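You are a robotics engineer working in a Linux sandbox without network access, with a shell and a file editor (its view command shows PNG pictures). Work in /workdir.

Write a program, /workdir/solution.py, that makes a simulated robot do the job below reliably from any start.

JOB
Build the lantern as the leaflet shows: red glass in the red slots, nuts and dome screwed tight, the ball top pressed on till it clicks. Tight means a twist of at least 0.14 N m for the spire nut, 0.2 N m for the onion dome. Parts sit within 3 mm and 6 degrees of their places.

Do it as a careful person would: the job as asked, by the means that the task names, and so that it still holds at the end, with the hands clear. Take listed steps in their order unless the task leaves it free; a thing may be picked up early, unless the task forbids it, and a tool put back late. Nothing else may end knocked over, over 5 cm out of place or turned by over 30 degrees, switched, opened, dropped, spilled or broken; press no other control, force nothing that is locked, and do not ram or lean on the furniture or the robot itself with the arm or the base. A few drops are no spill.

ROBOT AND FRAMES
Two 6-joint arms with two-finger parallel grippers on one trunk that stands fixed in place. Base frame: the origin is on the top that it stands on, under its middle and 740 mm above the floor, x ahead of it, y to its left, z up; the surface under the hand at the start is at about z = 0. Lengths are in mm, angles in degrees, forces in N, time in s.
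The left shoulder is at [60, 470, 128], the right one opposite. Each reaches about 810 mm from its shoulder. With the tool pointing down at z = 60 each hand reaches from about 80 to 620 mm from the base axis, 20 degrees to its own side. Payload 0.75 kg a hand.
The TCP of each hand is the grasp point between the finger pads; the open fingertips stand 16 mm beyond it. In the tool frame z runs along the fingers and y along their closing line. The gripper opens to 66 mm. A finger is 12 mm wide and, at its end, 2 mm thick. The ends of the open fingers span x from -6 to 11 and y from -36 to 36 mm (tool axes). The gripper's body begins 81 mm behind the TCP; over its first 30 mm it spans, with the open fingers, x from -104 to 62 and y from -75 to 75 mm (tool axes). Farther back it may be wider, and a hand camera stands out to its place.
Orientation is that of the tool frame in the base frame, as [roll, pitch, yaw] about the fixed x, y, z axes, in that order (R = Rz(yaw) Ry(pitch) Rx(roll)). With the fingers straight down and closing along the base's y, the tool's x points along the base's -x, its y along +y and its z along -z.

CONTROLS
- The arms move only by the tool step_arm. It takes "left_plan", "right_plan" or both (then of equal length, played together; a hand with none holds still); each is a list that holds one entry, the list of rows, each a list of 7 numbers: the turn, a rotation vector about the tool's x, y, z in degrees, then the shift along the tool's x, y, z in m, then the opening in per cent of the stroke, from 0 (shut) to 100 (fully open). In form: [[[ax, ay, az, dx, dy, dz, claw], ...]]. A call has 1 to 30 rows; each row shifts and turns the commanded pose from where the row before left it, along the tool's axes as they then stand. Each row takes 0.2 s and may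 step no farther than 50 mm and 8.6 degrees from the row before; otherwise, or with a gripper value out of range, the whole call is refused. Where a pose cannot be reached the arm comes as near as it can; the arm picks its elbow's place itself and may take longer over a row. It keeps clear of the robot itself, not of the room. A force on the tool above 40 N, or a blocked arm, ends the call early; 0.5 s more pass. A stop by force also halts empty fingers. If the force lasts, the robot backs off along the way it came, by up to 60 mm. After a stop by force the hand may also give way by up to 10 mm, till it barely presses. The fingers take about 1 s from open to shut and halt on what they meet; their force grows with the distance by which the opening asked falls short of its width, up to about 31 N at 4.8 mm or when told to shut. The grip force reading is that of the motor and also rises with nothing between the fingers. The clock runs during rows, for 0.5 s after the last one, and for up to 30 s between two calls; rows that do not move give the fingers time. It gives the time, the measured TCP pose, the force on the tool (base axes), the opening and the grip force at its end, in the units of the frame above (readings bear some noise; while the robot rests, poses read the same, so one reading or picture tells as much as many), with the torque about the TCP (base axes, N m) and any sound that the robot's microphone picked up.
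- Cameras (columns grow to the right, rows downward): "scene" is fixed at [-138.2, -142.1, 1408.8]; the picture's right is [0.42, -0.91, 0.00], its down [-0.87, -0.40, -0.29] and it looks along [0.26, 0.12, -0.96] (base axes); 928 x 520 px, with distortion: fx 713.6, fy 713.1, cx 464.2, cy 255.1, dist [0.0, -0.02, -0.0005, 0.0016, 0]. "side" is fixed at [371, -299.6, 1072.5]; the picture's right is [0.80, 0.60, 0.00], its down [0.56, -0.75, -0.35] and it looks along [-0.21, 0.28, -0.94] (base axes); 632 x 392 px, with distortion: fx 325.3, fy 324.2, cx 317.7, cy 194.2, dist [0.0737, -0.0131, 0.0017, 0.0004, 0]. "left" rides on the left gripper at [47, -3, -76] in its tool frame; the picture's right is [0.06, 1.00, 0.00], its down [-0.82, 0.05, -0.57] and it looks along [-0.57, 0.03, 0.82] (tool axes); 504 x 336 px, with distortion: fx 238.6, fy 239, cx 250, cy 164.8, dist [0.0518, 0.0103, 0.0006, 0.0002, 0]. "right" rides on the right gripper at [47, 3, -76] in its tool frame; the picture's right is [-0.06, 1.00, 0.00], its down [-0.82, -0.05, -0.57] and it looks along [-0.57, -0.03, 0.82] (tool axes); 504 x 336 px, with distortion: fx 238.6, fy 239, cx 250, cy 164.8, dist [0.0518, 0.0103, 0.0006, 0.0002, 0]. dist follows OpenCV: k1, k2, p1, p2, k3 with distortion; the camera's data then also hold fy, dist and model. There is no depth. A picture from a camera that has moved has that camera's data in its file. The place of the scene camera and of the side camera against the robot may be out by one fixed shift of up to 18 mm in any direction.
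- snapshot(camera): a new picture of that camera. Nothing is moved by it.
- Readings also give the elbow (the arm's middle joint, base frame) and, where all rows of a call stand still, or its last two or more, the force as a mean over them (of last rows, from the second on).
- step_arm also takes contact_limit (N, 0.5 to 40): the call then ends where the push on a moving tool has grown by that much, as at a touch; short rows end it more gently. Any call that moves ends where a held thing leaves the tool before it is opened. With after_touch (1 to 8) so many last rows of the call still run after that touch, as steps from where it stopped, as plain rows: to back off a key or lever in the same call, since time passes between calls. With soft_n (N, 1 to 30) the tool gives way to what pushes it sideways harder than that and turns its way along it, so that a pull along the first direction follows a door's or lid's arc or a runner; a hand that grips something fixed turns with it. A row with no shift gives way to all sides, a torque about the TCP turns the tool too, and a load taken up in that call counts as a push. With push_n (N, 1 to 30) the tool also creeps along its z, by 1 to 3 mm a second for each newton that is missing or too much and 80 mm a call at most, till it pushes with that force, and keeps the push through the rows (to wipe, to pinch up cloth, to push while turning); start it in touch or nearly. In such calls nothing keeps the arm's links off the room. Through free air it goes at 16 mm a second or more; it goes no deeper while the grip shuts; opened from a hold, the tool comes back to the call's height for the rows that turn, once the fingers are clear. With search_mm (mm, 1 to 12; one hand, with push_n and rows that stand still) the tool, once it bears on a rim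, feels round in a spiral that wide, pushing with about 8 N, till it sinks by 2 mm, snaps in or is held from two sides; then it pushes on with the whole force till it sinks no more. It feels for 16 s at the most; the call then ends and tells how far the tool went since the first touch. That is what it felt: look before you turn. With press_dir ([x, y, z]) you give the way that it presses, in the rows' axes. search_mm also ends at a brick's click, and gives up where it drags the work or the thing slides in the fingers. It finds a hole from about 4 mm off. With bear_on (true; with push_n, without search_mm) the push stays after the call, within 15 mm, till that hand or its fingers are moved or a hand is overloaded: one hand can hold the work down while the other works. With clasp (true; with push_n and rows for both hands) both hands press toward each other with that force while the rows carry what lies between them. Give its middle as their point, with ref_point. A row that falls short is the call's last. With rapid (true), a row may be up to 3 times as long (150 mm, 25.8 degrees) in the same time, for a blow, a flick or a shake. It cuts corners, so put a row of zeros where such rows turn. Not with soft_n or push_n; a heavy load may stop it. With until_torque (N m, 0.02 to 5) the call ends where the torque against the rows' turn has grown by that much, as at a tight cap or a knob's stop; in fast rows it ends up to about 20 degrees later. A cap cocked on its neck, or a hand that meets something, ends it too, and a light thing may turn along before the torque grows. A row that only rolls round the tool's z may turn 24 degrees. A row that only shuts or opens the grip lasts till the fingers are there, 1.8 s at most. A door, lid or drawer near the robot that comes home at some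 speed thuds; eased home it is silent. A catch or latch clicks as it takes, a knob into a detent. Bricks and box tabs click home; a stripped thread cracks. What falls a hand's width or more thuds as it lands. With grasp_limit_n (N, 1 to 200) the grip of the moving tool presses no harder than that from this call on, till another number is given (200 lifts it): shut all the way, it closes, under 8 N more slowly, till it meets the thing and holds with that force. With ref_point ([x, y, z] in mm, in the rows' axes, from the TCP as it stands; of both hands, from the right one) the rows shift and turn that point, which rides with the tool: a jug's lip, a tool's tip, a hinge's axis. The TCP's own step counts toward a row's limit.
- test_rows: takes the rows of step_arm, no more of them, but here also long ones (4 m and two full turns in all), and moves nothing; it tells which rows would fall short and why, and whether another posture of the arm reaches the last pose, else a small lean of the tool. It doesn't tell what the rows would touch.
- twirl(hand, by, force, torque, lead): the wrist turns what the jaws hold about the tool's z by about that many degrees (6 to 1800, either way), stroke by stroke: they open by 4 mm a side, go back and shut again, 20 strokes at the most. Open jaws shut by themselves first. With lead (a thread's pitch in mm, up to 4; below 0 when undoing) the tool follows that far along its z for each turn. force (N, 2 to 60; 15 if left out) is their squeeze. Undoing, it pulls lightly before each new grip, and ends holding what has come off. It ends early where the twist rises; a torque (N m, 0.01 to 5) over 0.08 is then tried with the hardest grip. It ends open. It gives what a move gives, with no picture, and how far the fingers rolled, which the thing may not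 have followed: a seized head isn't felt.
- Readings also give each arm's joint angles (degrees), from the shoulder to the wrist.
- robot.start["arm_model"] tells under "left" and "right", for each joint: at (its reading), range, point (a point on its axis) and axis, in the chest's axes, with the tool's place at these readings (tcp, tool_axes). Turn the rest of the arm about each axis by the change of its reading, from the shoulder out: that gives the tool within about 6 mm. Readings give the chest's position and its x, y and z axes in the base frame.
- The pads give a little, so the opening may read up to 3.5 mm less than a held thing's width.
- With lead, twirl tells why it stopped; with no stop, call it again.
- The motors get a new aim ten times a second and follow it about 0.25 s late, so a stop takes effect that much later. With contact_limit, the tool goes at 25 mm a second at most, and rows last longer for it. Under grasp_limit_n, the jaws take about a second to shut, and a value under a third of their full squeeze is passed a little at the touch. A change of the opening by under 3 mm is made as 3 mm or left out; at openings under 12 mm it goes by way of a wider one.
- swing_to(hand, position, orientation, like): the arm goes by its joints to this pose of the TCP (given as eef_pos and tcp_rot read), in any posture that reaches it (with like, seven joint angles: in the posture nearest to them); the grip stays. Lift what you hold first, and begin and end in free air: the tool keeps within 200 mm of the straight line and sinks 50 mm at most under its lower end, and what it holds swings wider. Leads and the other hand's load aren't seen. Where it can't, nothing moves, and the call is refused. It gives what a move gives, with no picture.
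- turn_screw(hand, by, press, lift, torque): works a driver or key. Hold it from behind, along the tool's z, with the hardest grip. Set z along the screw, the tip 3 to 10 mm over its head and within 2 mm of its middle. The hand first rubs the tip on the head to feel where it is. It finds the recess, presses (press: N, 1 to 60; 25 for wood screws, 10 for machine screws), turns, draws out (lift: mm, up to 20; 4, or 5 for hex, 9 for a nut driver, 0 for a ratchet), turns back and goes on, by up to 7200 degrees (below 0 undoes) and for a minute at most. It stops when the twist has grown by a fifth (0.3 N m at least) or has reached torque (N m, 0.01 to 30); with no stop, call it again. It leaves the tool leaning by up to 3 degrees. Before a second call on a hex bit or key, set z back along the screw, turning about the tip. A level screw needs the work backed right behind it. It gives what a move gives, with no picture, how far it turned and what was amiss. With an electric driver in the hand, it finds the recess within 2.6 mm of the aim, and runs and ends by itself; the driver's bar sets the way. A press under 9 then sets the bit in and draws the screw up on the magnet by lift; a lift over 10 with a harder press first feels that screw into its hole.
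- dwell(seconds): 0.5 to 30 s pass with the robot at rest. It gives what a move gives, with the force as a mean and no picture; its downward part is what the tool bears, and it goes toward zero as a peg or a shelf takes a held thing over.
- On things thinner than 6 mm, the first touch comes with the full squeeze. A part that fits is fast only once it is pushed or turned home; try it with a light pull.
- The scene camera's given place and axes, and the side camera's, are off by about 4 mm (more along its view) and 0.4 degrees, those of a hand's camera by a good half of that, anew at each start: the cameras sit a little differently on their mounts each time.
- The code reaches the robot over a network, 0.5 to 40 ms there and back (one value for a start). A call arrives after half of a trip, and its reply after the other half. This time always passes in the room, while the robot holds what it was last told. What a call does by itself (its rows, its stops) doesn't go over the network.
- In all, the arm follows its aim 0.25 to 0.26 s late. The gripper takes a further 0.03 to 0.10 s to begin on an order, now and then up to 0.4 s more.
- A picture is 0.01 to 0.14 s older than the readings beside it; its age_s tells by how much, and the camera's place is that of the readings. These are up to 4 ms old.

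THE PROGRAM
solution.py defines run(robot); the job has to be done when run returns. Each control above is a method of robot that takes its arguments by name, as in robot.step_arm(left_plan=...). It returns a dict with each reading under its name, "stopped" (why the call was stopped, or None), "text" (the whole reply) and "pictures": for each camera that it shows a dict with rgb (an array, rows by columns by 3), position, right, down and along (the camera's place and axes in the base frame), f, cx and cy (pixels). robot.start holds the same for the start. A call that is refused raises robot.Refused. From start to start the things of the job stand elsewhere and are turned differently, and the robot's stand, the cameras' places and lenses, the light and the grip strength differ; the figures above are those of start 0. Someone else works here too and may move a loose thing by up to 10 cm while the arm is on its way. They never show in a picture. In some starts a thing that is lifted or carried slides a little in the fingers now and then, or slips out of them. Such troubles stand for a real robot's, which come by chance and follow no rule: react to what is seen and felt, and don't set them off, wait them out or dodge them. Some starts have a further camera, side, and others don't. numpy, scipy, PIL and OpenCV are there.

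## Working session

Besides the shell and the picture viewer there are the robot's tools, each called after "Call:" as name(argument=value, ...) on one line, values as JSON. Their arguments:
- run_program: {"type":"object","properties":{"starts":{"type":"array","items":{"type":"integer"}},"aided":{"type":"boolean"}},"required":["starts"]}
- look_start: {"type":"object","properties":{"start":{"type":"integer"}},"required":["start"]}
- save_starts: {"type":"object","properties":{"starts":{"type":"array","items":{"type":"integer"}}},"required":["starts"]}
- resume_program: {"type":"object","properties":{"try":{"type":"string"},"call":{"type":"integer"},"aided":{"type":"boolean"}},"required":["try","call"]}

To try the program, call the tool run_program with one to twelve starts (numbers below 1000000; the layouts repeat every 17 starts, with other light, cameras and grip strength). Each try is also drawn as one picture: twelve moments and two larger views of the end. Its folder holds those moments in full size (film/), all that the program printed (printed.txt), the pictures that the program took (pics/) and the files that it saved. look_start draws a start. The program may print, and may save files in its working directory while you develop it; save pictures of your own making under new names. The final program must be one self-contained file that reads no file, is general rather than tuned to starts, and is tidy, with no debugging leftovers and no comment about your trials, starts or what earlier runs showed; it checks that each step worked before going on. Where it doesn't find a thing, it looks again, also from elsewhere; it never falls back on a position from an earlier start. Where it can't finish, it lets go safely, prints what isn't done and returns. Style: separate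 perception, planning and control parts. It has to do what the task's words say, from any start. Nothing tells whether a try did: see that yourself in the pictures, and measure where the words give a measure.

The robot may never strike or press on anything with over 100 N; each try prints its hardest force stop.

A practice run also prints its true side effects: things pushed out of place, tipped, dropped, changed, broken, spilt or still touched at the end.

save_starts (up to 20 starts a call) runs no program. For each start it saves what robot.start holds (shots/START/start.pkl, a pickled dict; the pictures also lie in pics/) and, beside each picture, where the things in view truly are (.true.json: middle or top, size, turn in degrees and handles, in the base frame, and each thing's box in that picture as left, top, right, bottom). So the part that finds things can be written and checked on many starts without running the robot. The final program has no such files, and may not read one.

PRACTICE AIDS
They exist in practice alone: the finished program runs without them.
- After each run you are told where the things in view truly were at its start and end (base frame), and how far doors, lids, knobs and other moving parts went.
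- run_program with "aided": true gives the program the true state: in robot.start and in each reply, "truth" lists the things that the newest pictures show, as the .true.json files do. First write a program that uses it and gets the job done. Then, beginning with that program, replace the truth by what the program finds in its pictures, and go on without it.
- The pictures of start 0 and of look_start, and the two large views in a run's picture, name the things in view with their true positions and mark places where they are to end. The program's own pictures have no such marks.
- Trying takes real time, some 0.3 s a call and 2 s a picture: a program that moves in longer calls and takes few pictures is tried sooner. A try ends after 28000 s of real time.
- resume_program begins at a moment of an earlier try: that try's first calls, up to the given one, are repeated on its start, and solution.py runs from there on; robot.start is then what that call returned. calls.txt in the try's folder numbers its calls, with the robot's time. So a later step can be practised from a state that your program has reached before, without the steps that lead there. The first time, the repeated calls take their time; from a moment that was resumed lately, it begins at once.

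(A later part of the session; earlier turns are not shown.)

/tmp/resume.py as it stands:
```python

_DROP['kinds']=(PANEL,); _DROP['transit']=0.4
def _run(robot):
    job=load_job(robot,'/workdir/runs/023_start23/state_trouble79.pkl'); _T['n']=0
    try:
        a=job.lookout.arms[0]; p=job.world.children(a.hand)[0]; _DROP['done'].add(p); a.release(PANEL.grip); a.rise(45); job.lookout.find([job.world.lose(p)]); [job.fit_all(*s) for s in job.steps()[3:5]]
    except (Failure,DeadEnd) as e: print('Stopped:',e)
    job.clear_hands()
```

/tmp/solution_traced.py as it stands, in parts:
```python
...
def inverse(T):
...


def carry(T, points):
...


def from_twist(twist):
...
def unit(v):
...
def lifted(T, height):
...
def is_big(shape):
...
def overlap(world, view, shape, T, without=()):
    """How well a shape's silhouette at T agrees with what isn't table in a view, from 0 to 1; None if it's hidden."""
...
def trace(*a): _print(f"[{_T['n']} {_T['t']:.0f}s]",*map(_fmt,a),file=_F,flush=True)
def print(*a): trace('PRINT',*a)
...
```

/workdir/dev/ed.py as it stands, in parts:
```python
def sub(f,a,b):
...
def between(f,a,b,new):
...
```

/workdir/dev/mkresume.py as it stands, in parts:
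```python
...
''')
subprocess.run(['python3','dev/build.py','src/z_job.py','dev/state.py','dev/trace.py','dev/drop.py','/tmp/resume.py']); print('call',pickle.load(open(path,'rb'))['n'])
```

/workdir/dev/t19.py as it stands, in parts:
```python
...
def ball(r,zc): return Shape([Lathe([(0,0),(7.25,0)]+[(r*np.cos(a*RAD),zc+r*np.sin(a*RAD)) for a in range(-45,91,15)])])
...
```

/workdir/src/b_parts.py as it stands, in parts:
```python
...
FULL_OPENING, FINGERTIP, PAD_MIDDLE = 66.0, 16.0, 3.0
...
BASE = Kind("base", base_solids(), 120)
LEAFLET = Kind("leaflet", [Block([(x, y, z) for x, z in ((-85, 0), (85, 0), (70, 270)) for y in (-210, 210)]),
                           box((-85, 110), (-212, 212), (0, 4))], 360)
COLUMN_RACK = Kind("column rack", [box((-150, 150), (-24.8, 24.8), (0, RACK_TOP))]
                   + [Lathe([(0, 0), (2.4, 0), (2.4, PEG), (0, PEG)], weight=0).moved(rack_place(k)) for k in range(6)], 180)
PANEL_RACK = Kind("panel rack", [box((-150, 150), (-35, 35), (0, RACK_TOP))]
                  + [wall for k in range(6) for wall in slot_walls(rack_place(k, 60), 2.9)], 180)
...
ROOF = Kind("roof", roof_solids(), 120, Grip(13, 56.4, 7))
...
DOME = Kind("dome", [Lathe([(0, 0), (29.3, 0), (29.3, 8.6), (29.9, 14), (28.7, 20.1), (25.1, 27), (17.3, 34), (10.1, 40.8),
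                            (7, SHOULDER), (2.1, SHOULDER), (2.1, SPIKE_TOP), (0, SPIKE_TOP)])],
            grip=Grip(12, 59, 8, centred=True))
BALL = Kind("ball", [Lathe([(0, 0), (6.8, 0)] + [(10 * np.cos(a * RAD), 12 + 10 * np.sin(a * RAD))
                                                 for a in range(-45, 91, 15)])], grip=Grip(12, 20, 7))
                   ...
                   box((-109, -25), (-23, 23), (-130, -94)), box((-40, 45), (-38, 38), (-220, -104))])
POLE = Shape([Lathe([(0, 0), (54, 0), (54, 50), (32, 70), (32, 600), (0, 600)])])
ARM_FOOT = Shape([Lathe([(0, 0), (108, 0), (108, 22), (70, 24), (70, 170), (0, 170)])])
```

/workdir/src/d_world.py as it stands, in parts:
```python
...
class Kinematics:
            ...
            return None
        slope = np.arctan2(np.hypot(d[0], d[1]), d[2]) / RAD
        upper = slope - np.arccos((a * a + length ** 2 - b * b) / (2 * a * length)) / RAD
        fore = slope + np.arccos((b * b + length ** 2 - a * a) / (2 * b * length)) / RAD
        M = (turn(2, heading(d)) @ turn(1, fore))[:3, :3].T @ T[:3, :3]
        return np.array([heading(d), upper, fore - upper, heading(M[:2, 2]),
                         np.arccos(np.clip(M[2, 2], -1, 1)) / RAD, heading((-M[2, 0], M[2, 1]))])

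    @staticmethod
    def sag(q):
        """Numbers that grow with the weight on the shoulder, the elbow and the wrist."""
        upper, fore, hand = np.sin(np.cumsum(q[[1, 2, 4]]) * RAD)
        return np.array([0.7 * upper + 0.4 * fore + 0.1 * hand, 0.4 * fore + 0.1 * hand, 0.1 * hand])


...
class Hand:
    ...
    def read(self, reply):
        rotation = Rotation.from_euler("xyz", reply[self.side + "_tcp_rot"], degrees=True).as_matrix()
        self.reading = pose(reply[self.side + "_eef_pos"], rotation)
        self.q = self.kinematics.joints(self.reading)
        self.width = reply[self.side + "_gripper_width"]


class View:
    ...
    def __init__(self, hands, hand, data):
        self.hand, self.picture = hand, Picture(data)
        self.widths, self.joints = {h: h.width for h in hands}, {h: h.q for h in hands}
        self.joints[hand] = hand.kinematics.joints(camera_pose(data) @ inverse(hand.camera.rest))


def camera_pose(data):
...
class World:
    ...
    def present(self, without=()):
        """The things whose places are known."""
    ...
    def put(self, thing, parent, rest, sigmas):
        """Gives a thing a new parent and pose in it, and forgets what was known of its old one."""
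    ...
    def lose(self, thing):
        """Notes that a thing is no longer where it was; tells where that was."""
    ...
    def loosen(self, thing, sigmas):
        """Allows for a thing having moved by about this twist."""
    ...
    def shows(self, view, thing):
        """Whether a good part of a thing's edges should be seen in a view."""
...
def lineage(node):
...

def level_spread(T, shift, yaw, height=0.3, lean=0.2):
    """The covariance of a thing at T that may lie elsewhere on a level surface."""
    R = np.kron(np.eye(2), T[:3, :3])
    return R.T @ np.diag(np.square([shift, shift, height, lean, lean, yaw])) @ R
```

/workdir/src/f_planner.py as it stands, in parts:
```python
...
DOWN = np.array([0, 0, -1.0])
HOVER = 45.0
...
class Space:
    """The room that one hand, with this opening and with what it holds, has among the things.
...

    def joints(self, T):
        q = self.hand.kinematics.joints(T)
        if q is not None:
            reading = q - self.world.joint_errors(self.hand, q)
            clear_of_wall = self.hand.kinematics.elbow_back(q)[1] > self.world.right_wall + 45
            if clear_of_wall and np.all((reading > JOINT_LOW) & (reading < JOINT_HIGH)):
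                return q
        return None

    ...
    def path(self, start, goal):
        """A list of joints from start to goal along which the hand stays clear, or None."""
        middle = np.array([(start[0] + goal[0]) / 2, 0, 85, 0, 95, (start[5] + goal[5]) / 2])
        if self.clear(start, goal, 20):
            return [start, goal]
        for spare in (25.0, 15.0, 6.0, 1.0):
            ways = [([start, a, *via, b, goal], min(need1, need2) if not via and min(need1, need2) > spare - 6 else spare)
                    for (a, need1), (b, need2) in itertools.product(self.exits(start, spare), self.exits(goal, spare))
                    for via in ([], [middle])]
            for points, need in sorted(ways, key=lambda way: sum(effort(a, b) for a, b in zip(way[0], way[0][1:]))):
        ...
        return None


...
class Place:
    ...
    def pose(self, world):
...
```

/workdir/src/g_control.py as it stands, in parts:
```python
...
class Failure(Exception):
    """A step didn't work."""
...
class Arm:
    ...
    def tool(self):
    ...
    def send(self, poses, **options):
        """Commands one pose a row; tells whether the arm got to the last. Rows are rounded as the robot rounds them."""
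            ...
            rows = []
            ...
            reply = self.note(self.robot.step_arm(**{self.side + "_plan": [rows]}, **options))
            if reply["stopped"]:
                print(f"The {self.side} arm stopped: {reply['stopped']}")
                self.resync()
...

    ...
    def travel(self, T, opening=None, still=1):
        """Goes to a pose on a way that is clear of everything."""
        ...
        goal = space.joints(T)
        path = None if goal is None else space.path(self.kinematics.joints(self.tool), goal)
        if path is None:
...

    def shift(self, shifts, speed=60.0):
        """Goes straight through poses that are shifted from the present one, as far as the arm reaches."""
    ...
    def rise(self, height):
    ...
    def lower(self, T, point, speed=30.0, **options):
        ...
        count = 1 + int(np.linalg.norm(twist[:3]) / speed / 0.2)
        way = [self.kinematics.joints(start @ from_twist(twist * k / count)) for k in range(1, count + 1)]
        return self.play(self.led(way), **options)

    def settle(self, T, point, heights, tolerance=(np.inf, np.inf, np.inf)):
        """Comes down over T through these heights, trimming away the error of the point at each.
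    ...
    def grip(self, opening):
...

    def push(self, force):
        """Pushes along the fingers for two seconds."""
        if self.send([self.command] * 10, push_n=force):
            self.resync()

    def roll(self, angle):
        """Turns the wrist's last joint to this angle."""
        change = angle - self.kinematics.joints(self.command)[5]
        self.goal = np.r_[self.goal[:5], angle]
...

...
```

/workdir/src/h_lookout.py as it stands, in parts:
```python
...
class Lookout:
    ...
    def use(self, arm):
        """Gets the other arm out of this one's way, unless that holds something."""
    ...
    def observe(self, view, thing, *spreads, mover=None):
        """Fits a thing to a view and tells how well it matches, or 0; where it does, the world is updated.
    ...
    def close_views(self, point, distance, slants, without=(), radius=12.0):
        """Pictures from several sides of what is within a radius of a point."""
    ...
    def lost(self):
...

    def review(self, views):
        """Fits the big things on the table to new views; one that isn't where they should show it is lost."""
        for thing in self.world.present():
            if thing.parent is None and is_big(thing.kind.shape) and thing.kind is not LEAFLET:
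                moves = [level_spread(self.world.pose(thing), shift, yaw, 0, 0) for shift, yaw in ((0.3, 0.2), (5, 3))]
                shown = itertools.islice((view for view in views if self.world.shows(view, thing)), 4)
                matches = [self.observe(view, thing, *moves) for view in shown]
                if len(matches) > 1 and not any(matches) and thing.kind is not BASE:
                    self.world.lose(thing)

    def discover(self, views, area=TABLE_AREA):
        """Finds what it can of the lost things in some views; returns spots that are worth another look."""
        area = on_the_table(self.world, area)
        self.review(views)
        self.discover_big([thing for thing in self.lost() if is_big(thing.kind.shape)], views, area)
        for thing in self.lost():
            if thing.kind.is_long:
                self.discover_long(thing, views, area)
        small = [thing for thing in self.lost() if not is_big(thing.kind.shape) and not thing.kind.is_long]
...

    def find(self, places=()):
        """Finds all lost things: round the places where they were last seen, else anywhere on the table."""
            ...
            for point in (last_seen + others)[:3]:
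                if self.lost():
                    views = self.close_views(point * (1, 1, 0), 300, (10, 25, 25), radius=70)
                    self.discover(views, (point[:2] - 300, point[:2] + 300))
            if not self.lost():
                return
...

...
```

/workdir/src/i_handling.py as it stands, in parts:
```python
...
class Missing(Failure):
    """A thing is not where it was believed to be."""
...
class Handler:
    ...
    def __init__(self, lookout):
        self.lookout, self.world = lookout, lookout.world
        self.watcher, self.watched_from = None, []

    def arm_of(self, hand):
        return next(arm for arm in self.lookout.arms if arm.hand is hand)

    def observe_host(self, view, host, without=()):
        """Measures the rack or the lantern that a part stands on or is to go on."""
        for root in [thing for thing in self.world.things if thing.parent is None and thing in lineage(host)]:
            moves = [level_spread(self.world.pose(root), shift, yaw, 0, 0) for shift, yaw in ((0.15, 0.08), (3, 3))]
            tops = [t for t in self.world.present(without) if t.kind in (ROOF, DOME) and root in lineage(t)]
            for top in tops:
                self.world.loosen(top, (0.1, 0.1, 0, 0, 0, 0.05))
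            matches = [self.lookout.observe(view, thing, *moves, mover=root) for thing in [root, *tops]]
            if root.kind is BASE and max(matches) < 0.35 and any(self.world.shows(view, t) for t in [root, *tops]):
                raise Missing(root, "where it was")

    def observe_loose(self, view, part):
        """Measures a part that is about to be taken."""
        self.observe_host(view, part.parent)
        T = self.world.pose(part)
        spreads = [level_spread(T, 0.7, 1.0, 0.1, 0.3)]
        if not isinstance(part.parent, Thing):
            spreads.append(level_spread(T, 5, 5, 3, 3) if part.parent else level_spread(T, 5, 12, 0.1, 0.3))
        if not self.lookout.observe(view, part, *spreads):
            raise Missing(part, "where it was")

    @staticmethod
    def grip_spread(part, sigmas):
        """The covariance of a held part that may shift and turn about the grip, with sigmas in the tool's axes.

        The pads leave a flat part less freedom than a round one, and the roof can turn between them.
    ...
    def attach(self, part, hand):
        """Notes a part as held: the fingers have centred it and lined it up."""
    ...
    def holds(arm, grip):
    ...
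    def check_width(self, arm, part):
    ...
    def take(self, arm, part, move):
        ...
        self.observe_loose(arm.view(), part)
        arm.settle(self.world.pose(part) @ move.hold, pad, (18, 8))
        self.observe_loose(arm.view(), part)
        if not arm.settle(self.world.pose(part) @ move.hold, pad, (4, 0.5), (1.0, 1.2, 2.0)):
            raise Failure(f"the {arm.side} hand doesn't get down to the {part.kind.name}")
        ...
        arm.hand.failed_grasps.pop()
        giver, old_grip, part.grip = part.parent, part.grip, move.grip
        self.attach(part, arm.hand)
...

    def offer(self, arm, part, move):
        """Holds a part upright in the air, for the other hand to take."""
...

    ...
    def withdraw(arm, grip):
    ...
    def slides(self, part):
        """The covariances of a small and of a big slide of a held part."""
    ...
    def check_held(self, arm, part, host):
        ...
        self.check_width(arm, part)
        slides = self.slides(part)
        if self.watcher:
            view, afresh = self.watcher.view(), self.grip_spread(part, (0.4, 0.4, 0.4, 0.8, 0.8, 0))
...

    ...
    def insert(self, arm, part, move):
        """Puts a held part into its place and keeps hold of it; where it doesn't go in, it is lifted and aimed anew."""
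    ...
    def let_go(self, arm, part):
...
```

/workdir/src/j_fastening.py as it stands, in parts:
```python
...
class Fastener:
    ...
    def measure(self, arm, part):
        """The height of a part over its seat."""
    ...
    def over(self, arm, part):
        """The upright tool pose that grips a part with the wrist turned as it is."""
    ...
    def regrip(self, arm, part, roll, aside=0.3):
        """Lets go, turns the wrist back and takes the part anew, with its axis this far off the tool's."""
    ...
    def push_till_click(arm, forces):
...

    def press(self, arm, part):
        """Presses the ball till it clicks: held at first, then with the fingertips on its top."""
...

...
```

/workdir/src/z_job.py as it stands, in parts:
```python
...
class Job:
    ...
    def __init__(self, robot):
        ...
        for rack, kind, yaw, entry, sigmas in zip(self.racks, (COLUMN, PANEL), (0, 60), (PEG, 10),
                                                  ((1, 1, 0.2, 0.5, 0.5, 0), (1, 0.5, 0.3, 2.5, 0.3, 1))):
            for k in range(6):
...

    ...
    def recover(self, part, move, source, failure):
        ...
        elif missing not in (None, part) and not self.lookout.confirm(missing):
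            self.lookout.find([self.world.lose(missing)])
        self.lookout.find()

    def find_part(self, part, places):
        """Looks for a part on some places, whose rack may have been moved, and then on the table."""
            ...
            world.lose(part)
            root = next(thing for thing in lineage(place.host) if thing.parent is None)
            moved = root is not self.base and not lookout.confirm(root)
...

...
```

```bash
cd /workdir && export OMP_NUM_THREADS=1 && grep -nE "DONE|TROUBLE|PRINT|HUNT|^\[.*\] move" runs/025_start36/trace.txt | tail -14 | cut -c1-210; python3 dev/top2.py 025_start36 end /tmp/top.png; ls runs/025_start36/f*panel.jpg | tail -4 | xargs python3 dev/mont.py 2 0.7; cat dev/drop.py; cat dev/plansim.py
```

```text
487:[433 592s] PRINT The left arm stopped: stopped in row 4 (left hand): the held thing left the tool; the commanded pose is now the measured one
489:[434 592s] PRINT Trouble: the left arm was stopped on its way.
490:[434 592s] TROUBLE the left arm was stopped on its way [279.24 234.45 186.44] ['insert', 'bring', '_travel2', 'travel', 'follow'] TRUE pierced brass panel [378.0, 319.0, 59.0] yaw -29.0 tilt 2 z [12.0, 106.
506:[448 617s] HUNTED panel 4016.34 match 0.90 shares [0.84, 0.95, 0.94] [319.53 323.58   9.12] tilt 88.40 head -84.38 TRUE pierced brass panel [321.0, 324.0, 8.0] yaw 6.0 tilt 91 z [0.0, 16.0]
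507:[448 617s] PRINT no arm can bring this panel to that place
508:[448 617s] move panel left 6.29 tilt 0.00 grip 83 2.40 9 direct False [210.54 -15.59  16.42]
537:[472 658s] move panel right 3.51 tilt 0.00 grip 83 2.40 9 direct True [288.84 -66.76  16.57]
571:[502 695s] DONE 12 panel [288.33 -66.16  63.16] TRUE pierced brass panel [289.0, -67.0, 63.0] yaw -153.0 tilt 0 z [16.0, 110.0]
573:[502 695s] PRINT no arm can bring this panel to that place
574:[502 695s] move panel left 3.30 tilt 0.00 grip 83 2.40 9 direct True [210.72 -15.31  16.43]
624:[546 755s] DONE 13 panel [211.23 -14.81  64.52] TRUE pierced brass panel [212.0, -17.0, 63.0] yaw -93.0 tilt 0 z [16.0, 110.0]
626:[546 755s] PRINT no arm can bring this panel to that place
627:[546 755s] PRINT Stopped: no panel can be brought to its place.
628:[548 779s] PRINT Not fitted: panel, roof, dome, ball, nut, nut, nut
left [ -0.37  -8.06  77.92   0.93 109.5    2.54] tool [301.1 471.5 334.5] z axis [ 0.01  0.02 -1.  ] body low 403.48226216994874
right [  0.43  -7.37  76.94  -0.68 109.67  -4.8 ] tool [ 304.6 -470.4  336.4] z axis [ 0.01 -0.01 -1.  ] body low 405.52215784766366

# ---- development: deliberate drops ----
_DROP={'kinds':(COLUMN,PANEL),'p':1.0,'transit':0.35,'done':set(),'rng':None}
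_insert=Handler.insert
def _insert2(self,arm,part,move):
    D=_DROP
    if D['rng'] is None: D['rng']=np.random.default_rng(int(abs(self.world.pose(self.world.things[0])[:2,3].sum())*7)+globals().get('_SEED',0))
    rng=D['rng']
    if part.kind in D['kinds'] and part not in D['done'] and (move.place.host is not None):
        D['done'].add(part)
        if rng.random()<D['p']:
            W=self.world
            if rng.random()<D['transit']:
                sp=Space(W,arm.hand,arm.hand.width); g=sp.joints(self.tool_for(arm,part,move,move.place.way(W)[-1])[0])
                path=g is not None and sp.path(arm.kinematics.joints(arm.tool),g)
                if path:
                    qs=[a+(b-a)*s for a,b in zip(path,path[1:]) for s in np.linspace(0,1,12)[1:]]
                    far=[k for k,q in enumerate(qs) if np.linalg.norm((arm.kinematics.forward(q)-W.pose(W.things[0]))[:2,3])>140]
                    if far:
                        k=far[rng.integers(len(far))]; arm.follow([path[0]]+[path[i] for i in range(1,k//11+1)]+[qs[k]])
                how='transit'
            else:
                d=polar(rng.uniform(2,9),rng.uniform(0,360),-rng.uniform(2,10)); arm.shift([d]); how='lift'
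            arm.grip(arm.hand.width+14); arm.rise(30); arm.grip(0); trace('DROPPED',part.kind.name,how,W.pose(part)[:3,3])
            self.check_width(arm,part)
    return _insert(self,arm,part,move)
Handler.insert=_insert2
_work=Job.work_on
def _work2(self,part,goal,others,done):
    try: _work(self,part,goal,others,done)
    except NoRoute: save_state(self.lookout,f"noroute{_T['n']}"); raise
Job.work_on=_work2
"""Plan-only simulation of the whole job from found states; optionally with loose things shifted at random."""
import sys; sys.path.insert(0,'/workdir/dev')
exec(open('/workdir/dev/t31.py').read().split("if __name__")[0])
def trace(*a): pass
def trace_done(*a): pass
def trace_trouble(*a): pass
class Sim(Job):
    drop=0; rng=np.random.default_rng(0)
    def fall(self,part):
        W=self.world; rng=self.rng; T0=W.pose(part)
        cl=cKDTree(np.vstack([carry(W.pose(o),o.kind.shape.cloud) for o in W.present([part])]+[carry(T,s.cloud) for s,T in W.fixtures]))
        for _ in range(200):
            c=T0[:3,3]*(1,1,0)+polar(rng.uniform(40,130),rng.uniform(0,360))
            T=planar(*c[:2],rng.uniform(0,360),8 if part.kind is COLUMN else 1.2)@turn(1,90)@turn(2,0 if part.kind is COLUMN else 90)@pose(-part.kind.shape.centre)
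            if cl.query(carry(T,part.kind.shape.cloud))[0].min()>9: W.put(part,None,T,np.zeros(6)); return
    def carry_out(self,part,move,goal):
        W=self.world
        if part.kind.is_long and part.parent in self.racks and self.rng.random()<self.drop: self.fall(part); return
        if move.place.holder:
            for h in W.hands.values(): h.q=PARKED.copy()
            move.hand.q=move.place.holder.q; move.hand.width=move.grip.width; W.put(part,move.hand,inverse(W.pose(move.hand))@move.seat,np.zeros(6)); part.place=move.place
            self.log.append((part.kind.name+' fetch',move.hand.side[0],round(float(move.cost),1),move.hand.q.round(),move.grip.height)); return
        self.handler.note_placed(part,move); part.fitted=move.place is goal
        if move.place.stop: part.rest=move.place.rest
        for h in W.hands.values(): h.q=PARKED.copy()
        move.hand.q=move.hand.kinematics.joints(lifted(W.pose(move.place.host)@move.seat@move.hold,20))
        if move.hand.q is None: move.hand.q=PARKED.copy()
        self.log.append((part.kind.name,move.hand.side[0],round(float(move.cost),1),int(round(np.arctan2(np.hypot(*move.hold[:2,2]),-move.hold[2,2])/RAD)),part.fitted))
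def shake(W,rng,kinds):
    for t in W.things:
        if t.kind in kinds and t.parent is None:
            cl=cKDTree(np.vstack([carry(W.pose(o),o.kind.shape.cloud) for o in W.present([t,*W.children(t)])]+[carry(T,s.cloud) for s,T in W.fixtures])[:,:2])
            T0=W.pose(t); c=carry(T0,t.kind.shape.centre)*(1,1,0)
            for _ in range(100):
                T=pose(c+polar(rng.uniform(30,100),rng.uniform(0,360)))@turn(2,rng.uniform(-180,180) if t.kind.shape.radius<80 else rng.uniform(-25,25))@pose(-c)@T0
                p=carry(T,t.kind.shape.cloud)
                if cl.query(p[:,:2])[0].min()>20 and 100<p[:,0].mean()<560 and abs(p[:,1].mean())<480: W.put(t,None,T,np.zeros(6)); break
def sim(run,seed=0,only=None):
    J=load_job(None,f'/workdir/runs/{run}/state_found.pkl'); J.__class__=Sim; J.log=[]; J.drop=float(os.environ.get('DROP',0)); W=J.world
    if seed: shake(W,np.random.default_rng(seed),(NUT,BALL,DOME,SOCKET,CANDLE,ROOF))
    t=time.time()
    try: J.build(); r='ok'
    except DeadEnd as e: r='DEAD '+str(e); cv2.imwrite(f'/tmp/dead_{run}_{seed}.png',plot(W,run)); os.chdir('/tmp'); save_state(J.lookout,f'dead_{run}_{seed}')
    from collections import Counter
    print(run,seed,r,dict(Counter(l[0] for l in J.log)),'max',max(l[2] for l in J.log),f'{time.time()-t:.0f}s',[l[1:4] for l in J.log if l[0]=='nut'],[l[1:] for l in J.log if 'fetch' in l[0]],flush=True)
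if __name__=='__main__':
    for a in sys.argv[2:]:
        for seed in eval(sys.argv[1]): sim(a,seed)
```

View /tmp/a.png

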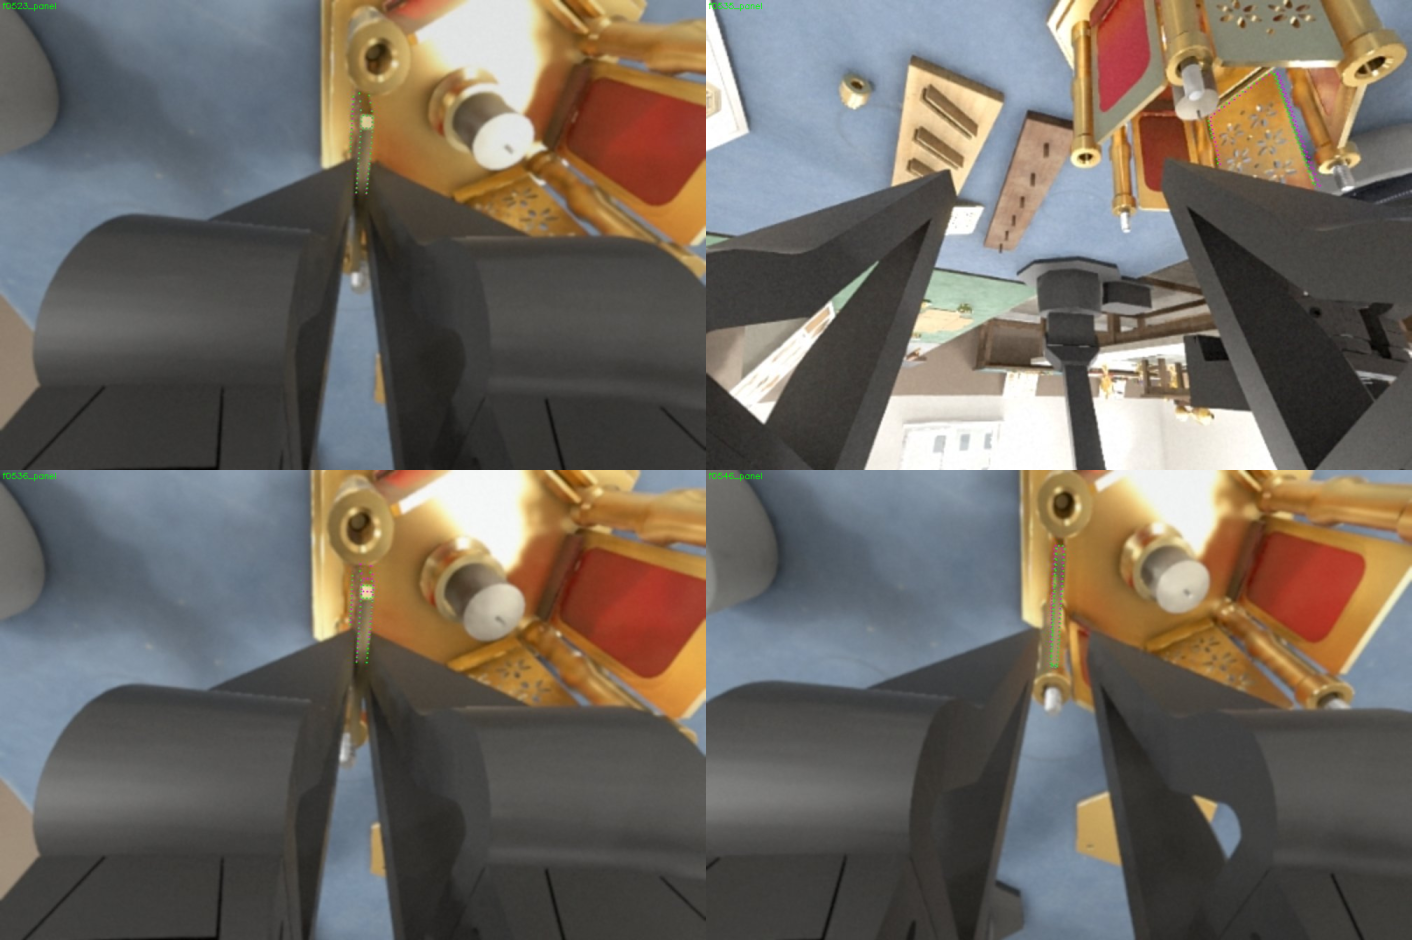

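```bash
cd /workdir && export OMP_NUM_THREADS=1 && python3 dev/mont.py 2 0.7 runs/025_start36/f044[468]_panel.jpg /tmp/top.png
```

```text
(no output)
```

View /tmp/a.png

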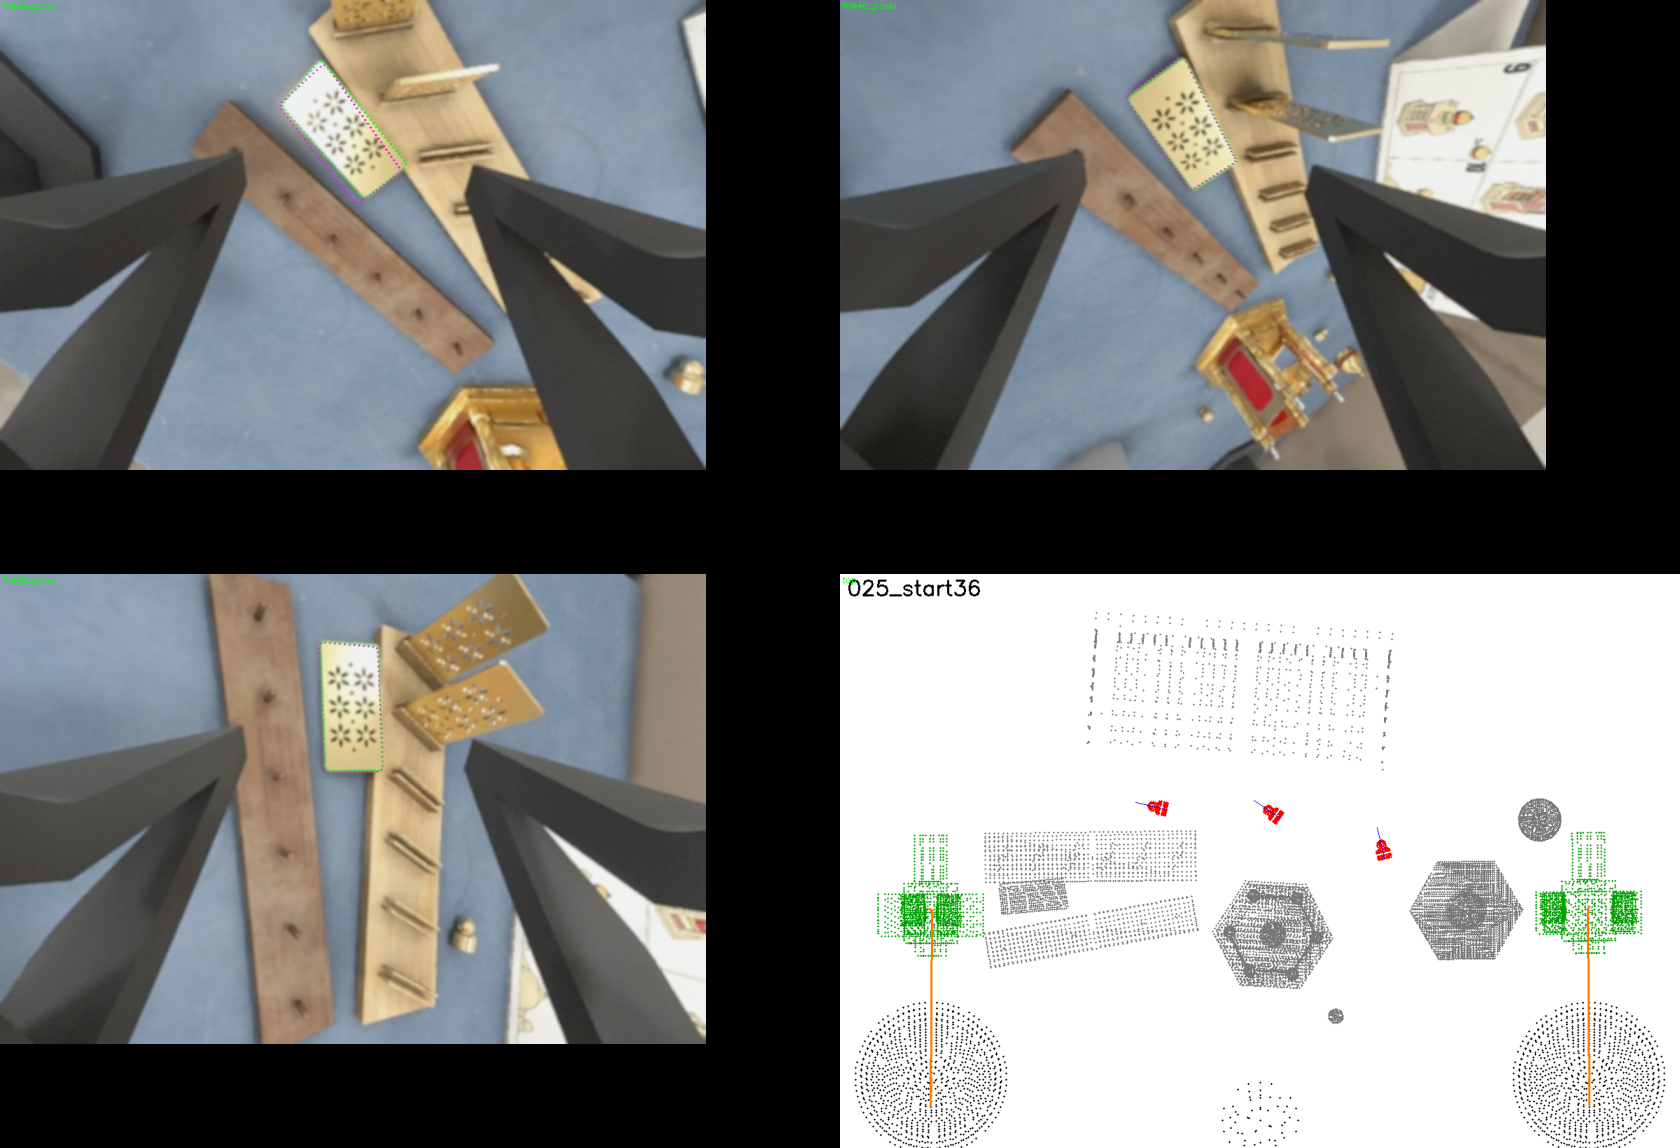

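```bash
cd /workdir && export OMP_NUM_THREADS=1 && cp -r src /tmp/src_ctx10 && cat dev/ed.py && grep -n "REPLY" runs/025_start33/trace.txt | head -5 | cut -c1-330 && cat runs/025_start*/trace.txt | grep REPLY | sed -E 's/^\[[^]]*\] //; s/[0-9.-]+/N/g' | sort | uniq -c | sort -rn | head -20 | cut -c1-260; sed -n 1,255p src/a_geometry.py | grep -nE "^def |^class |    def "
```

```text
def sub(f,a,b):
    f='/workdir/'+f; s=open(f).read(); assert s.count(a)==1,(f,a,s.count(a)); open(f,'w').write(s.replace(a,b))
def between(f,a,b,new):
    f='/workdir/'+f; s=open(f).read(); assert s.count(a)==1,(f,a,s.count(a)); i=s.index(a); j=s.index(b,i+1) if b else len(s); open(f,'w').write(s[:i]+new+s[j:])
608:[535 732s] REPLY step_arm left hand out of reach, approached as far as the arm can: row 1 (row 1: the arm would meet the robot's body; short by 7.0 mm and 0.0 degrees)
612:[538 734s] REPLY step_arm left hand out of reach, approached as far as the arm can: row 1 (row 1: the arm would meet the robot's body; short by 8.0 mm and 1.0 degrees)
793:[706 1108s] REPLY step_arm left hand out of reach, approached as far as the arm can: row 2 (row 2: the arm is stretched; short by 2.0 mm and 8.0 degrees)
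798:[708 1109s] REPLY step_arm left hand out of reach, approached as far as the arm can: row 2 (row 2: the arm is stretched; short by 5.0 mm and 6.0 degrees)
799:[711 1112s] REPLY step_arm left hand out of reach, approached as far as the arm can: row 11 (row 11: the arm is stretched; short by 13.0 mm and 3.0 degrees)
      8 REPLY step_arm heard: snap
      5 REPLY step_arm left hand out of reach, approached as far as the arm can: row N (row N: the arm is stretched; short by N mm and N degrees)
      4 REPLY step_arm stopped in row N (left hand): the held thing left the tool; the commanded pose is now the measured one
      2 REPLY step_arm stopped in row N (right hand): the held thing left the tool; the commanded pose is now the measured one
      2 REPLY step_arm left hand out of reach, approached as far as the arm can: row N (row N: the arm would meet the robot's body; short by N mm and N degrees)
      1 REPLY step_arm stopped in row N (right hand): the force on the tool passed its limit at N N (the readings are from after the stop); the commanded pose is now the measured one
      1 REPLY step_arm stopped in row N (left hand): the force on the tool passed its limit at N N (the readings are from after the stop); the commanded pose is now the measured one
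      1 REPLY step_arm heard: thud | stopped in row N (left hand): the held thing left the tool; the commanded pose is now the measured one
22:def pose(shift=(0, 0, 0), rotation=None):
30:def turn(axis, angle):
40:def planar(x, y, yaw=0.0, z=0.0):
44:def inverse(T):
48:def carry(T, points):
52:def from_twist(twist):
56:def to_twist(T):
60:def adjoint(T):
67:def unit(v):
71:def heading(v):
75:def wrap(angle, period=360.0):
79:def angle_between(a, b):
83:def polar(radius, angle, z=0.0):
87:def lifted(T, height):
91:class Block:
94:    def __init__(self, corners, weight=1.0):
108:    def moved(self, T):
111:    def surface(self, spacing):
119:    def edge_samples(self, eye, pitch):
129:class Lathe:
132:    def __init__(self, profile, at=(0, 0, 0), weight=1.0):
141:    def moved(self, T):
144:    def surface(self, spacing):
150:    def edge_samples(self, eye, pitch):
173:def line_samples(a, b, outward, outline, eye, pitch):
179:def box(xs, ys, zs, weight=1.0):
183:def hexagon(radius, zs, weight=1.0):
187:class Shape:
190:    def __init__(self, solids):
204:    def cloud(self):
210:    def contains(self, points):
220:    def hit(self, eye, ends, reach=1.0, shrink=0.0):
231:    def meets(self, eye, d, reach, shrink):
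252:    def edge_samples(self, eye, pitch):
```

```bash
cd /workdir && export OMP_NUM_THREADS=1 && python3 - <<'E'
import sys; sys.path.insert(0,'dev')
from ed import *
# the pole, and readings of a stretched arm
sub('src/b_parts.py','[(0, 0), (54, 0), (54, 50), (32, 70), (32, 600), (0, 600)]','[(0, 0), (56, 0), (56, 50), (45, 70), (45, 600), (0, 600)]')
sub('src/d_world.py','''    def joints(self, T):
        """The joints for a tool pose, elbow up; None where it is out of reach."""
        d = T[:3, 3] - self.hand * T[:3, 2] - self.shoulder
        length, a, b = np.linalg.norm(d), self.upper, self.fore
        if not abs(a - b) + 1 < length < a + b:
            return None
        slope''','''    def joints(self, T, slack=0.0):
        """The joints for a tool pose, elbow up; None where it is out of reach by more than the slack."""
        d = T[:3, 3] - self.hand * T[:3, 2] - self.shoulder
        length, a, b = np.linalg.norm(d), self.upper, self.fore
        if not abs(a - b) + 1 < length < a + b + slack:
            return None
        length = min(length, a + b - 0.01)
        slope''')
sub('src/d_world.py','self.q = self.kinematics.joints(self.reading)','self.q = self.kinematics.joints(self.reading, np.inf)')
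sub('src/d_world.py','hand.kinematics.joints(camera_pose(data) @ inverse(hand.camera.rest))','hand.kinematics.joints(camera_pose(data) @ inverse(hand.camera.rest), np.inf)')
sub('src/g_control.py','''            if reply["stopped"]:
                print(f"The {self.side} arm stopped: {reply['stopped']}")''','''            if reply["stopped"] or "out of reach" in reply["text"]:
                print(f"The {self.side} arm stopped: {reply['stopped'] or 'out of reach'}")''')
sub('src/g_control.py','space.path(self.kinematics.joints(self.tool), goal)','space.path(self.kinematics.joints(self.tool, np.inf), goal)')
sub('src/g_control.py','way = [self.kinematics.joints(start @ from_twist(twist * k / count)) for k in range(1, count + 1)]','way = [self.kinematics.joints(start @ from_twist(twist * k / count), np.inf) for k in range(1, count + 1)]')
sub('src/g_control.py','self.kinematics.joints(self.command)[5]','self.kinematics.joints(self.command, np.inf)[5]')
sub('src/g_control.py','''    def push(self, force):
        """Pushes along the fingers for two seconds."""
        if self.send([self.command] * 10, push_n=force):''','''    def push(self, force):
        """Pushes straight down for two seconds."""
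        if self.send([self.command] * 10, push_n=force, press_dir=(DOWN @ self.tool[:3, :3]).tolist()):''')
# ways round the pole
sub('src/f_planner.py','''        middle = np.array([(start[0] + goal[0]) / 2, 0, 85, 0, 95, (start[5] + goal[5]) / 2])
''','''        middle = np.array([(start[0] + goal[0]) / 2, 0, 85, 0, 95, (start[5] + goal[5]) / 2])
        drawn_in = [np.array([q[0], 4, 76, 0, 100, q[5]]) for q in (start, goal)]
''')
sub('src/f_planner.py','for via in ([], [middle])]','for via in ([], [middle], drawn_in)]')
# panels in their slots can't turn
sub('src/z_job.py','(1, 0.5, 0.3, 2.5, 0.3, 1)','(1, 0.5, 0.3, 2.5, 0.3, 0.2)')
between('src/i_handling.py','    def observe_host(','    @staticmethod\n    def grip_spread','''    def observe_host(self, view, host, without=()):
        """Measures the rack or the lantern that a part stands on or is to go on; tells how well it matches."""
        root = root_of(host)
        if root is None:
            return 0.0
        moves = [level_spread(self.world.pose(root), shift, yaw, 0, 0) for shift, yaw in ((0.15, 0.08), (3, 3))]
        tops = [t for t in self.world.present(without) if t.kind in (ROOF, DOME) and root in lineage(t)]
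        for top in tops:
            self.world.loosen(top, (0.1, 0.1, 0, 0, 0, 0.05))
        match = max(self.lookout.observe(view, thing, *moves, mover=root) for thing in [root, *tops])
        if root.kind is BASE and match < 0.35 and any(self.world.shows(view, t) for t in [root, *tops]):
            raise Missing(root, "where it was")
        return match

    def observe_loose(self, view, part):
        """Measures a part that is about to be taken; tells how well its host matches."""
        match, T = self.observe_host(view, part.parent), self.world.pose(part)
        spreads = [level_spread(T, 0.7, 0.1 if isinstance(part.parent, Thing) else 1.0, 0.1, 0.3)]
        if not isinstance(part.parent, Thing):
            spreads.append(level_spread(T, 5, 5, 3, 3) if part.parent else level_spread(T, 5, 12, 0.1, 0.3))
        if not self.lookout.observe(view, part, *spreads):
            raise Missing(part, "where it was")
        return match

''')
sub('src/d_world.py','''def level_spread(''','''def root_of(node):
    """The thing on the table that a node is or stands on; None if there is none."""
    return next((thing for thing in lineage(node) if isinstance(thing, Thing) and thing.parent is None), None)


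def level_spread(''')
sub('src/z_job.py','root = next(thing for thing in lineage(place.host) if thing.parent is None)','root = root_of(place.host)')
sub('src/i_handling.py','self.watcher, self.watched_from = None, []\n\n','self.watcher, self.watched_from, self.stuck = None, [], []\n\n')
sub('src/i_handling.py','''(18, 8))
        self.observe_loose(arm.view(), part)
''','''(18, 8))
        host_match = self.observe_loose(arm.view(), part)
''')
between('src/i_handling.py','        giver, old_grip, part.grip =','    def offer(','''        giver, source, old_grip, part.grip = part.parent, part.place, part.grip, move.grip
        self.attach(part, arm.hand)
        if isinstance(giver, Hand):
            self.withdraw(self.arm_of(giver), old_grip)
            self.lookout.use(arm)
        else:
            arm.shift(way)
        trace("lifted", arm.hand.width, self.world.pose(part)[:3, 3])
        self.check_width(arm, part)
        if isinstance(giver, Thing) and giver.kind in (COLUMN_RACK, PANEL_RACK):
            self.check_rack_stays(arm, part, source, host_match)

    def check_rack_stays(self, arm, part, source, match):
        """Puts a part back if its rack, which matched this well, has come up with it."""
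        view, rack = arm.view(), source.host
        fit = self.world.fit(view, rack, level_spread(self.world.pose(rack), 2, 1.5, 0, 0))
        trace("rack after lift", match, fit and fit.match, fit and fit.count)
        if fit and fit.count > 80 and fit.match < 0.6 * match and self.stuck.count(part) < 3:
            self.stuck.append(part)
            arm.shift([(source.pose(self.world) - self.world.pose(part))[:3, 3]], 30)
            self.world.put(part, rack, source.rest, (1, 0.5, 0.5, 2.5, 0.5, 0.2))
            part.place = source
            raise Failure(f"the {rack.kind.name} has come up with the {part.kind.name}")

''')
# no big slides are fitted for what is set on the table
sub('src/i_handling.py','''        slides = self.slides(part)
        if self.watcher:''','''        slides = self.slides(part)[:2 if host else 1]
        if self.watcher:''')
# the ball
between('src/j_fastening.py','    def press(self',None,'''    def on_top(self, arm, ball):
        """The tool pose with the fingertips on the ball's top; it leans about the ball's middle as far as the reach needs."""
        space, middle = Space(self.world, arm.hand, 0), carry(self.world.pose(ball), (0, 0, ball.grip.height))
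        across = np.cross(unit((arm.kinematics.shoulder - middle) * (1, 1, 0)), DOWN)
        poses = [pose(middle) @ from_twist(np.r_[0, 0, 0, lean * across]) @ pose(-middle) @ lifted(self.over(arm, ball), 17.5)
                 for lean in range(0, 36, 5)]
        return next((T for T in poses if space.joints(lifted(T, 22)) is not None), poses[-1])

    def press(self, arm, ball):
        """Presses the ball till it clicks: held at first, then with the fingertips on its top."""
        if self.handler.holds(arm, ball.grip):
            if self.push_till_click(arm, (13, 16)):
                return
            self.handler.let_go(arm, ball)
        self.measure(arm, ball)
        arm.grip(12.5)
        arm.settle(self.on_top(arm, ball), np.array([0, 0, FINGERTIP]), (18, 10.5, 4.5, 0), (0.8, 2.0, 3.0))
        clicked = self.push_till_click(arm, (16, 20, 25))
        arm.rise(10)
        if not clicked:
            raise Failure(f"the {ball.kind.name} doesn't click")

    def fasten(self, arm, part, move):
        self.lookout.use(arm)
        if not self.handler.holds(arm, part.grip):
            arm.travel(lifted(self.world.pose(part) @ move.hold, HOVER), part.grip.opening)
            if part.kind is not BALL:
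                self.regrip(arm, part, arm.hand.q[5])
        (self.press if part.kind is BALL else self.screw)(arm, part)
        self.handler.let_go(arm, part)
''')
# looking round after trouble
between('src/h_lookout.py','    def review(self','    def discover(self','''    def review(self, views):
        """Checks the things on the table in new views; one that isn't where they should show it is lost."""
        for thing in self.world.present():
            if thing.parent is not None or thing.kind is LEAFLET:
                continue
            T = self.world.pose(thing)
            if is_big(thing.kind.shape):
                moves = [level_spread(T, shift, yaw, 0, 0) for shift, yaw in ((0.3, 0.2), (5, 3))]
                shown = itertools.islice((view for view in views if self.world.shows(view, thing)), 4)
                signs = [self.observe(view, thing, *moves) > 0 for view in shown]
            else:
                shares = [overlap(self.world, view, thing.kind.shape, T, [thing]) for view in views]
                signs = [share > 0.3 for share in shares if share is not None]
            trace("review", thing.kind.name, signs)
            if len(signs) > 1 and not any(signs) and thing.kind is not BASE:
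                self.world.lose(thing)

''')
sub('src/h_lookout.py','''                if self.lost():
                    views = self.close_views(point * (1, 1, 0), 300, (10, 25, 25), radius=70)
                    self.discover(views, (point[:2] - 300, point[:2] + 300))
''','''                if self.lost():
                    self.look_round(point)
''')
sub('src/h_lookout.py','''    def find(self, places=()):''','''    def look_round(self, point):
        views = self.close_views(point * (1, 1, 0), 300, (10, 25, 25), radius=70)
        self.discover(views, (point[:2] - 300, point[:2] + 300))

    def find(self, places=()):''')
sub('src/z_job.py','''            self.lookout.find([self.world.lose(missing)])
''','''            self.lookout.find([self.world.lose(missing)])
        elif missing is None and not held:
            self.lookout.look_round(foot)
''')
E
grep -n "1)\[:2\|slides" src/i_handling.py; python3 dev/names.py
```

```text
123:        self.lookout.observe(arm.view(), part, *self.slides(part))
132:    def slides(self, part):
139:        slides = self.slides(part)[:2 if host else 1]
143:            if self.lookout.observe(view, part, *[slide + afresh for slide in slides]):
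144:                slides = []
147:        self.lookout.observe(view, part, *slides)
unused ['finger_solids', 'load_job']
unused methods []
```

```bash
cd /workdir && export OMP_NUM_THREADS=1 && sed -n 187,255p src/a_geometry.py; cat dev/mkresume.py; grep -n "CHECKPOINT" runs/025_start36/trace.txt | tail -5
```

```text
class Shape:
    """A rigid set of solids."""

    def __init__(self, solids):
        self.solids = list(solids)
        blocks = [s.planes for s in self.solids if isinstance(s, Block)]
        self.planes = np.vstack(blocks + [np.zeros((0, 4))])
        self.first_plane = np.cumsum([0] + [len(b) for b in blocks])[:-1]
        self.cones = np.vstack([s.cones for s in self.solids if isinstance(s, Lathe)] + [np.zeros((0, 6))])
        corners = [s.corners for s in self.solids if isinstance(s, Block)]
        corners += [[(x + r, y + r, z1), (x - r, y - r, z0)]
                    for x, y, z0, z1, r0, k in self.cones for r in [max(r0, r0 + k * (z1 - z0))]]
        low, high = np.vstack(corners).min(axis=0), np.vstack(corners).max(axis=0)
        self.low, self.high = low, high
        self.centre, self.radius = (low + high) / 2, np.linalg.norm(high - low) / 2

    @cached_property
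    def cloud(self):
        """Points spread over the surface."""
        spacing = np.clip((self.radius / 60) ** 2, 3, 20)
        points = np.vstack([solid.surface(spacing) for solid in self.solids])
        return points[np.unique((points / spacing).round(), axis=0, return_index=True)[1]]

    def contains(self, points):
        inside = np.zeros(len(points), bool)
        if len(self.planes):
            depths = points @ self.planes[:, :3].T + self.planes[:, 3]
            inside |= (np.maximum.reduceat(depths, self.first_plane, axis=1) <= 0).any(axis=1)
        for x, y, z0, z1, r0, slope in self.cones:
            z = points[:, 2]
            inside |= (z >= z0) & (z <= z1) & (np.hypot(points[:, 0] - x, points[:, 1] - y) <= r0 + slope * (z - z0))
        return inside

    def hit(self, eye, ends, reach=1.0, shrink=0.0):
        """Which of the rays from the eye through the ends meet a solid within reach times their length."""
        result, rays = np.zeros(len(ends), bool), ends - eye + 1e-9
        lengths, to_centre = np.sqrt(np.einsum("ij,ij->i", rays, rays)), self.centre - eye
        along = np.clip(rays @ to_centre / lengths, 0, reach * lengths)
        gaps = to_centre @ to_centre - along * (2 * rays @ to_centre / lengths - along)
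        near = np.flatnonzero(gaps < (self.radius - min(shrink, 0)) ** 2)
        for first in range(0, len(near), 1000):
            result[near[first:first + 1000]] = self.meets(eye, rays[near[first:first + 1000]], reach, shrink)
        return result

    def meets(self, eye, d, reach, shrink):
        met = np.zeros(len(d), bool)
        if len(self.planes):
            rate = d @ self.planes[:, :3].T
            t = -(self.planes[:, :3] @ eye + self.planes[:, 3] + shrink) / rate
            enter = np.maximum.reduceat(np.where(rate < 0, t, 0), self.first_plane, axis=1)
            leave = np.minimum.reduceat(np.where(rate > 0, t, reach), self.first_plane, axis=1)
            met |= (np.maximum(enter, 0) < np.minimum(leave, reach)).any(axis=1)
        if len(self.cones):
            x, y, z0, z1, r0, slope = self.cones.T
            dx, dy, dz = d.T[:, :, None]
            ta, tb = (z0 + shrink / 4 - eye[2]) / dz, (z1 - shrink / 4 - eye[2]) / dz
            enter, leave = np.maximum(np.minimum(ta, tb), 0), np.minimum(np.maximum(ta, tb), reach)
            ox, oy, r = eye[0] - x, eye[1] - y, r0 - shrink + slope * (eye[2] - z0)
            a = dx * dx + dy * dy - (slope * dz) ** 2
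            b = ox * dx + oy * dy - r * slope * dz
            c = ox * ox + oy * oy - r * r
            nearest = np.clip(-b / np.maximum(a, 1e-9), enter, np.maximum(enter, leave))
            met |= ((enter < leave) & ((a * nearest + 2 * b) * nearest + c < 0)).any(axis=1)
        return met

    def edge_samples(self, eye, pitch):
        rows = [np.c_[r, np.full(len(r), s.weight)] for s in self.solids if s.weight for r in s.edge_samples(eye, pitch)]
        return np.vstack(rows + [np.zeros((0, 11))])

"""python3 dev/mkresume.py RUN STATE [python statements for the hook]: builds solution.py to go on from a checkpoint."""
import sys,pickle,subprocess
run,st=sys.argv[1:3]; path=f'/workdir/runs/{run}/state_{st}.pkl'
open('/tmp/resume.py','w').write(f'''
{sys.argv[3] if len(sys.argv)>3 else ""}
def _run(robot):
    job=load_job(robot,{path!r}); _T['n']=0
    try:
        {sys.argv[4] if len(sys.argv)>4 else "job.build()"}
    except (Failure,DeadEnd) as e: print('Stopped:',e)
    job.clear_hands()
''')
subprocess.run(['python3','dev/build.py','src/z_job.py','dev/state.py','dev/trace.py','dev/drop.py','/tmp/resume.py']); print('call',pickle.load(open(path,'rb'))['n'])
488:[434 592s] CHECKPOINT noway434 call 434
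491:[434 592s] CHECKPOINT trouble434 call 434
572:[502 695s] CHECKPOINT done12 call 502
625:[546 755s] CHECKPOINT done13 call 546
629:[548 779s] CHECKPOINT end call 548
```

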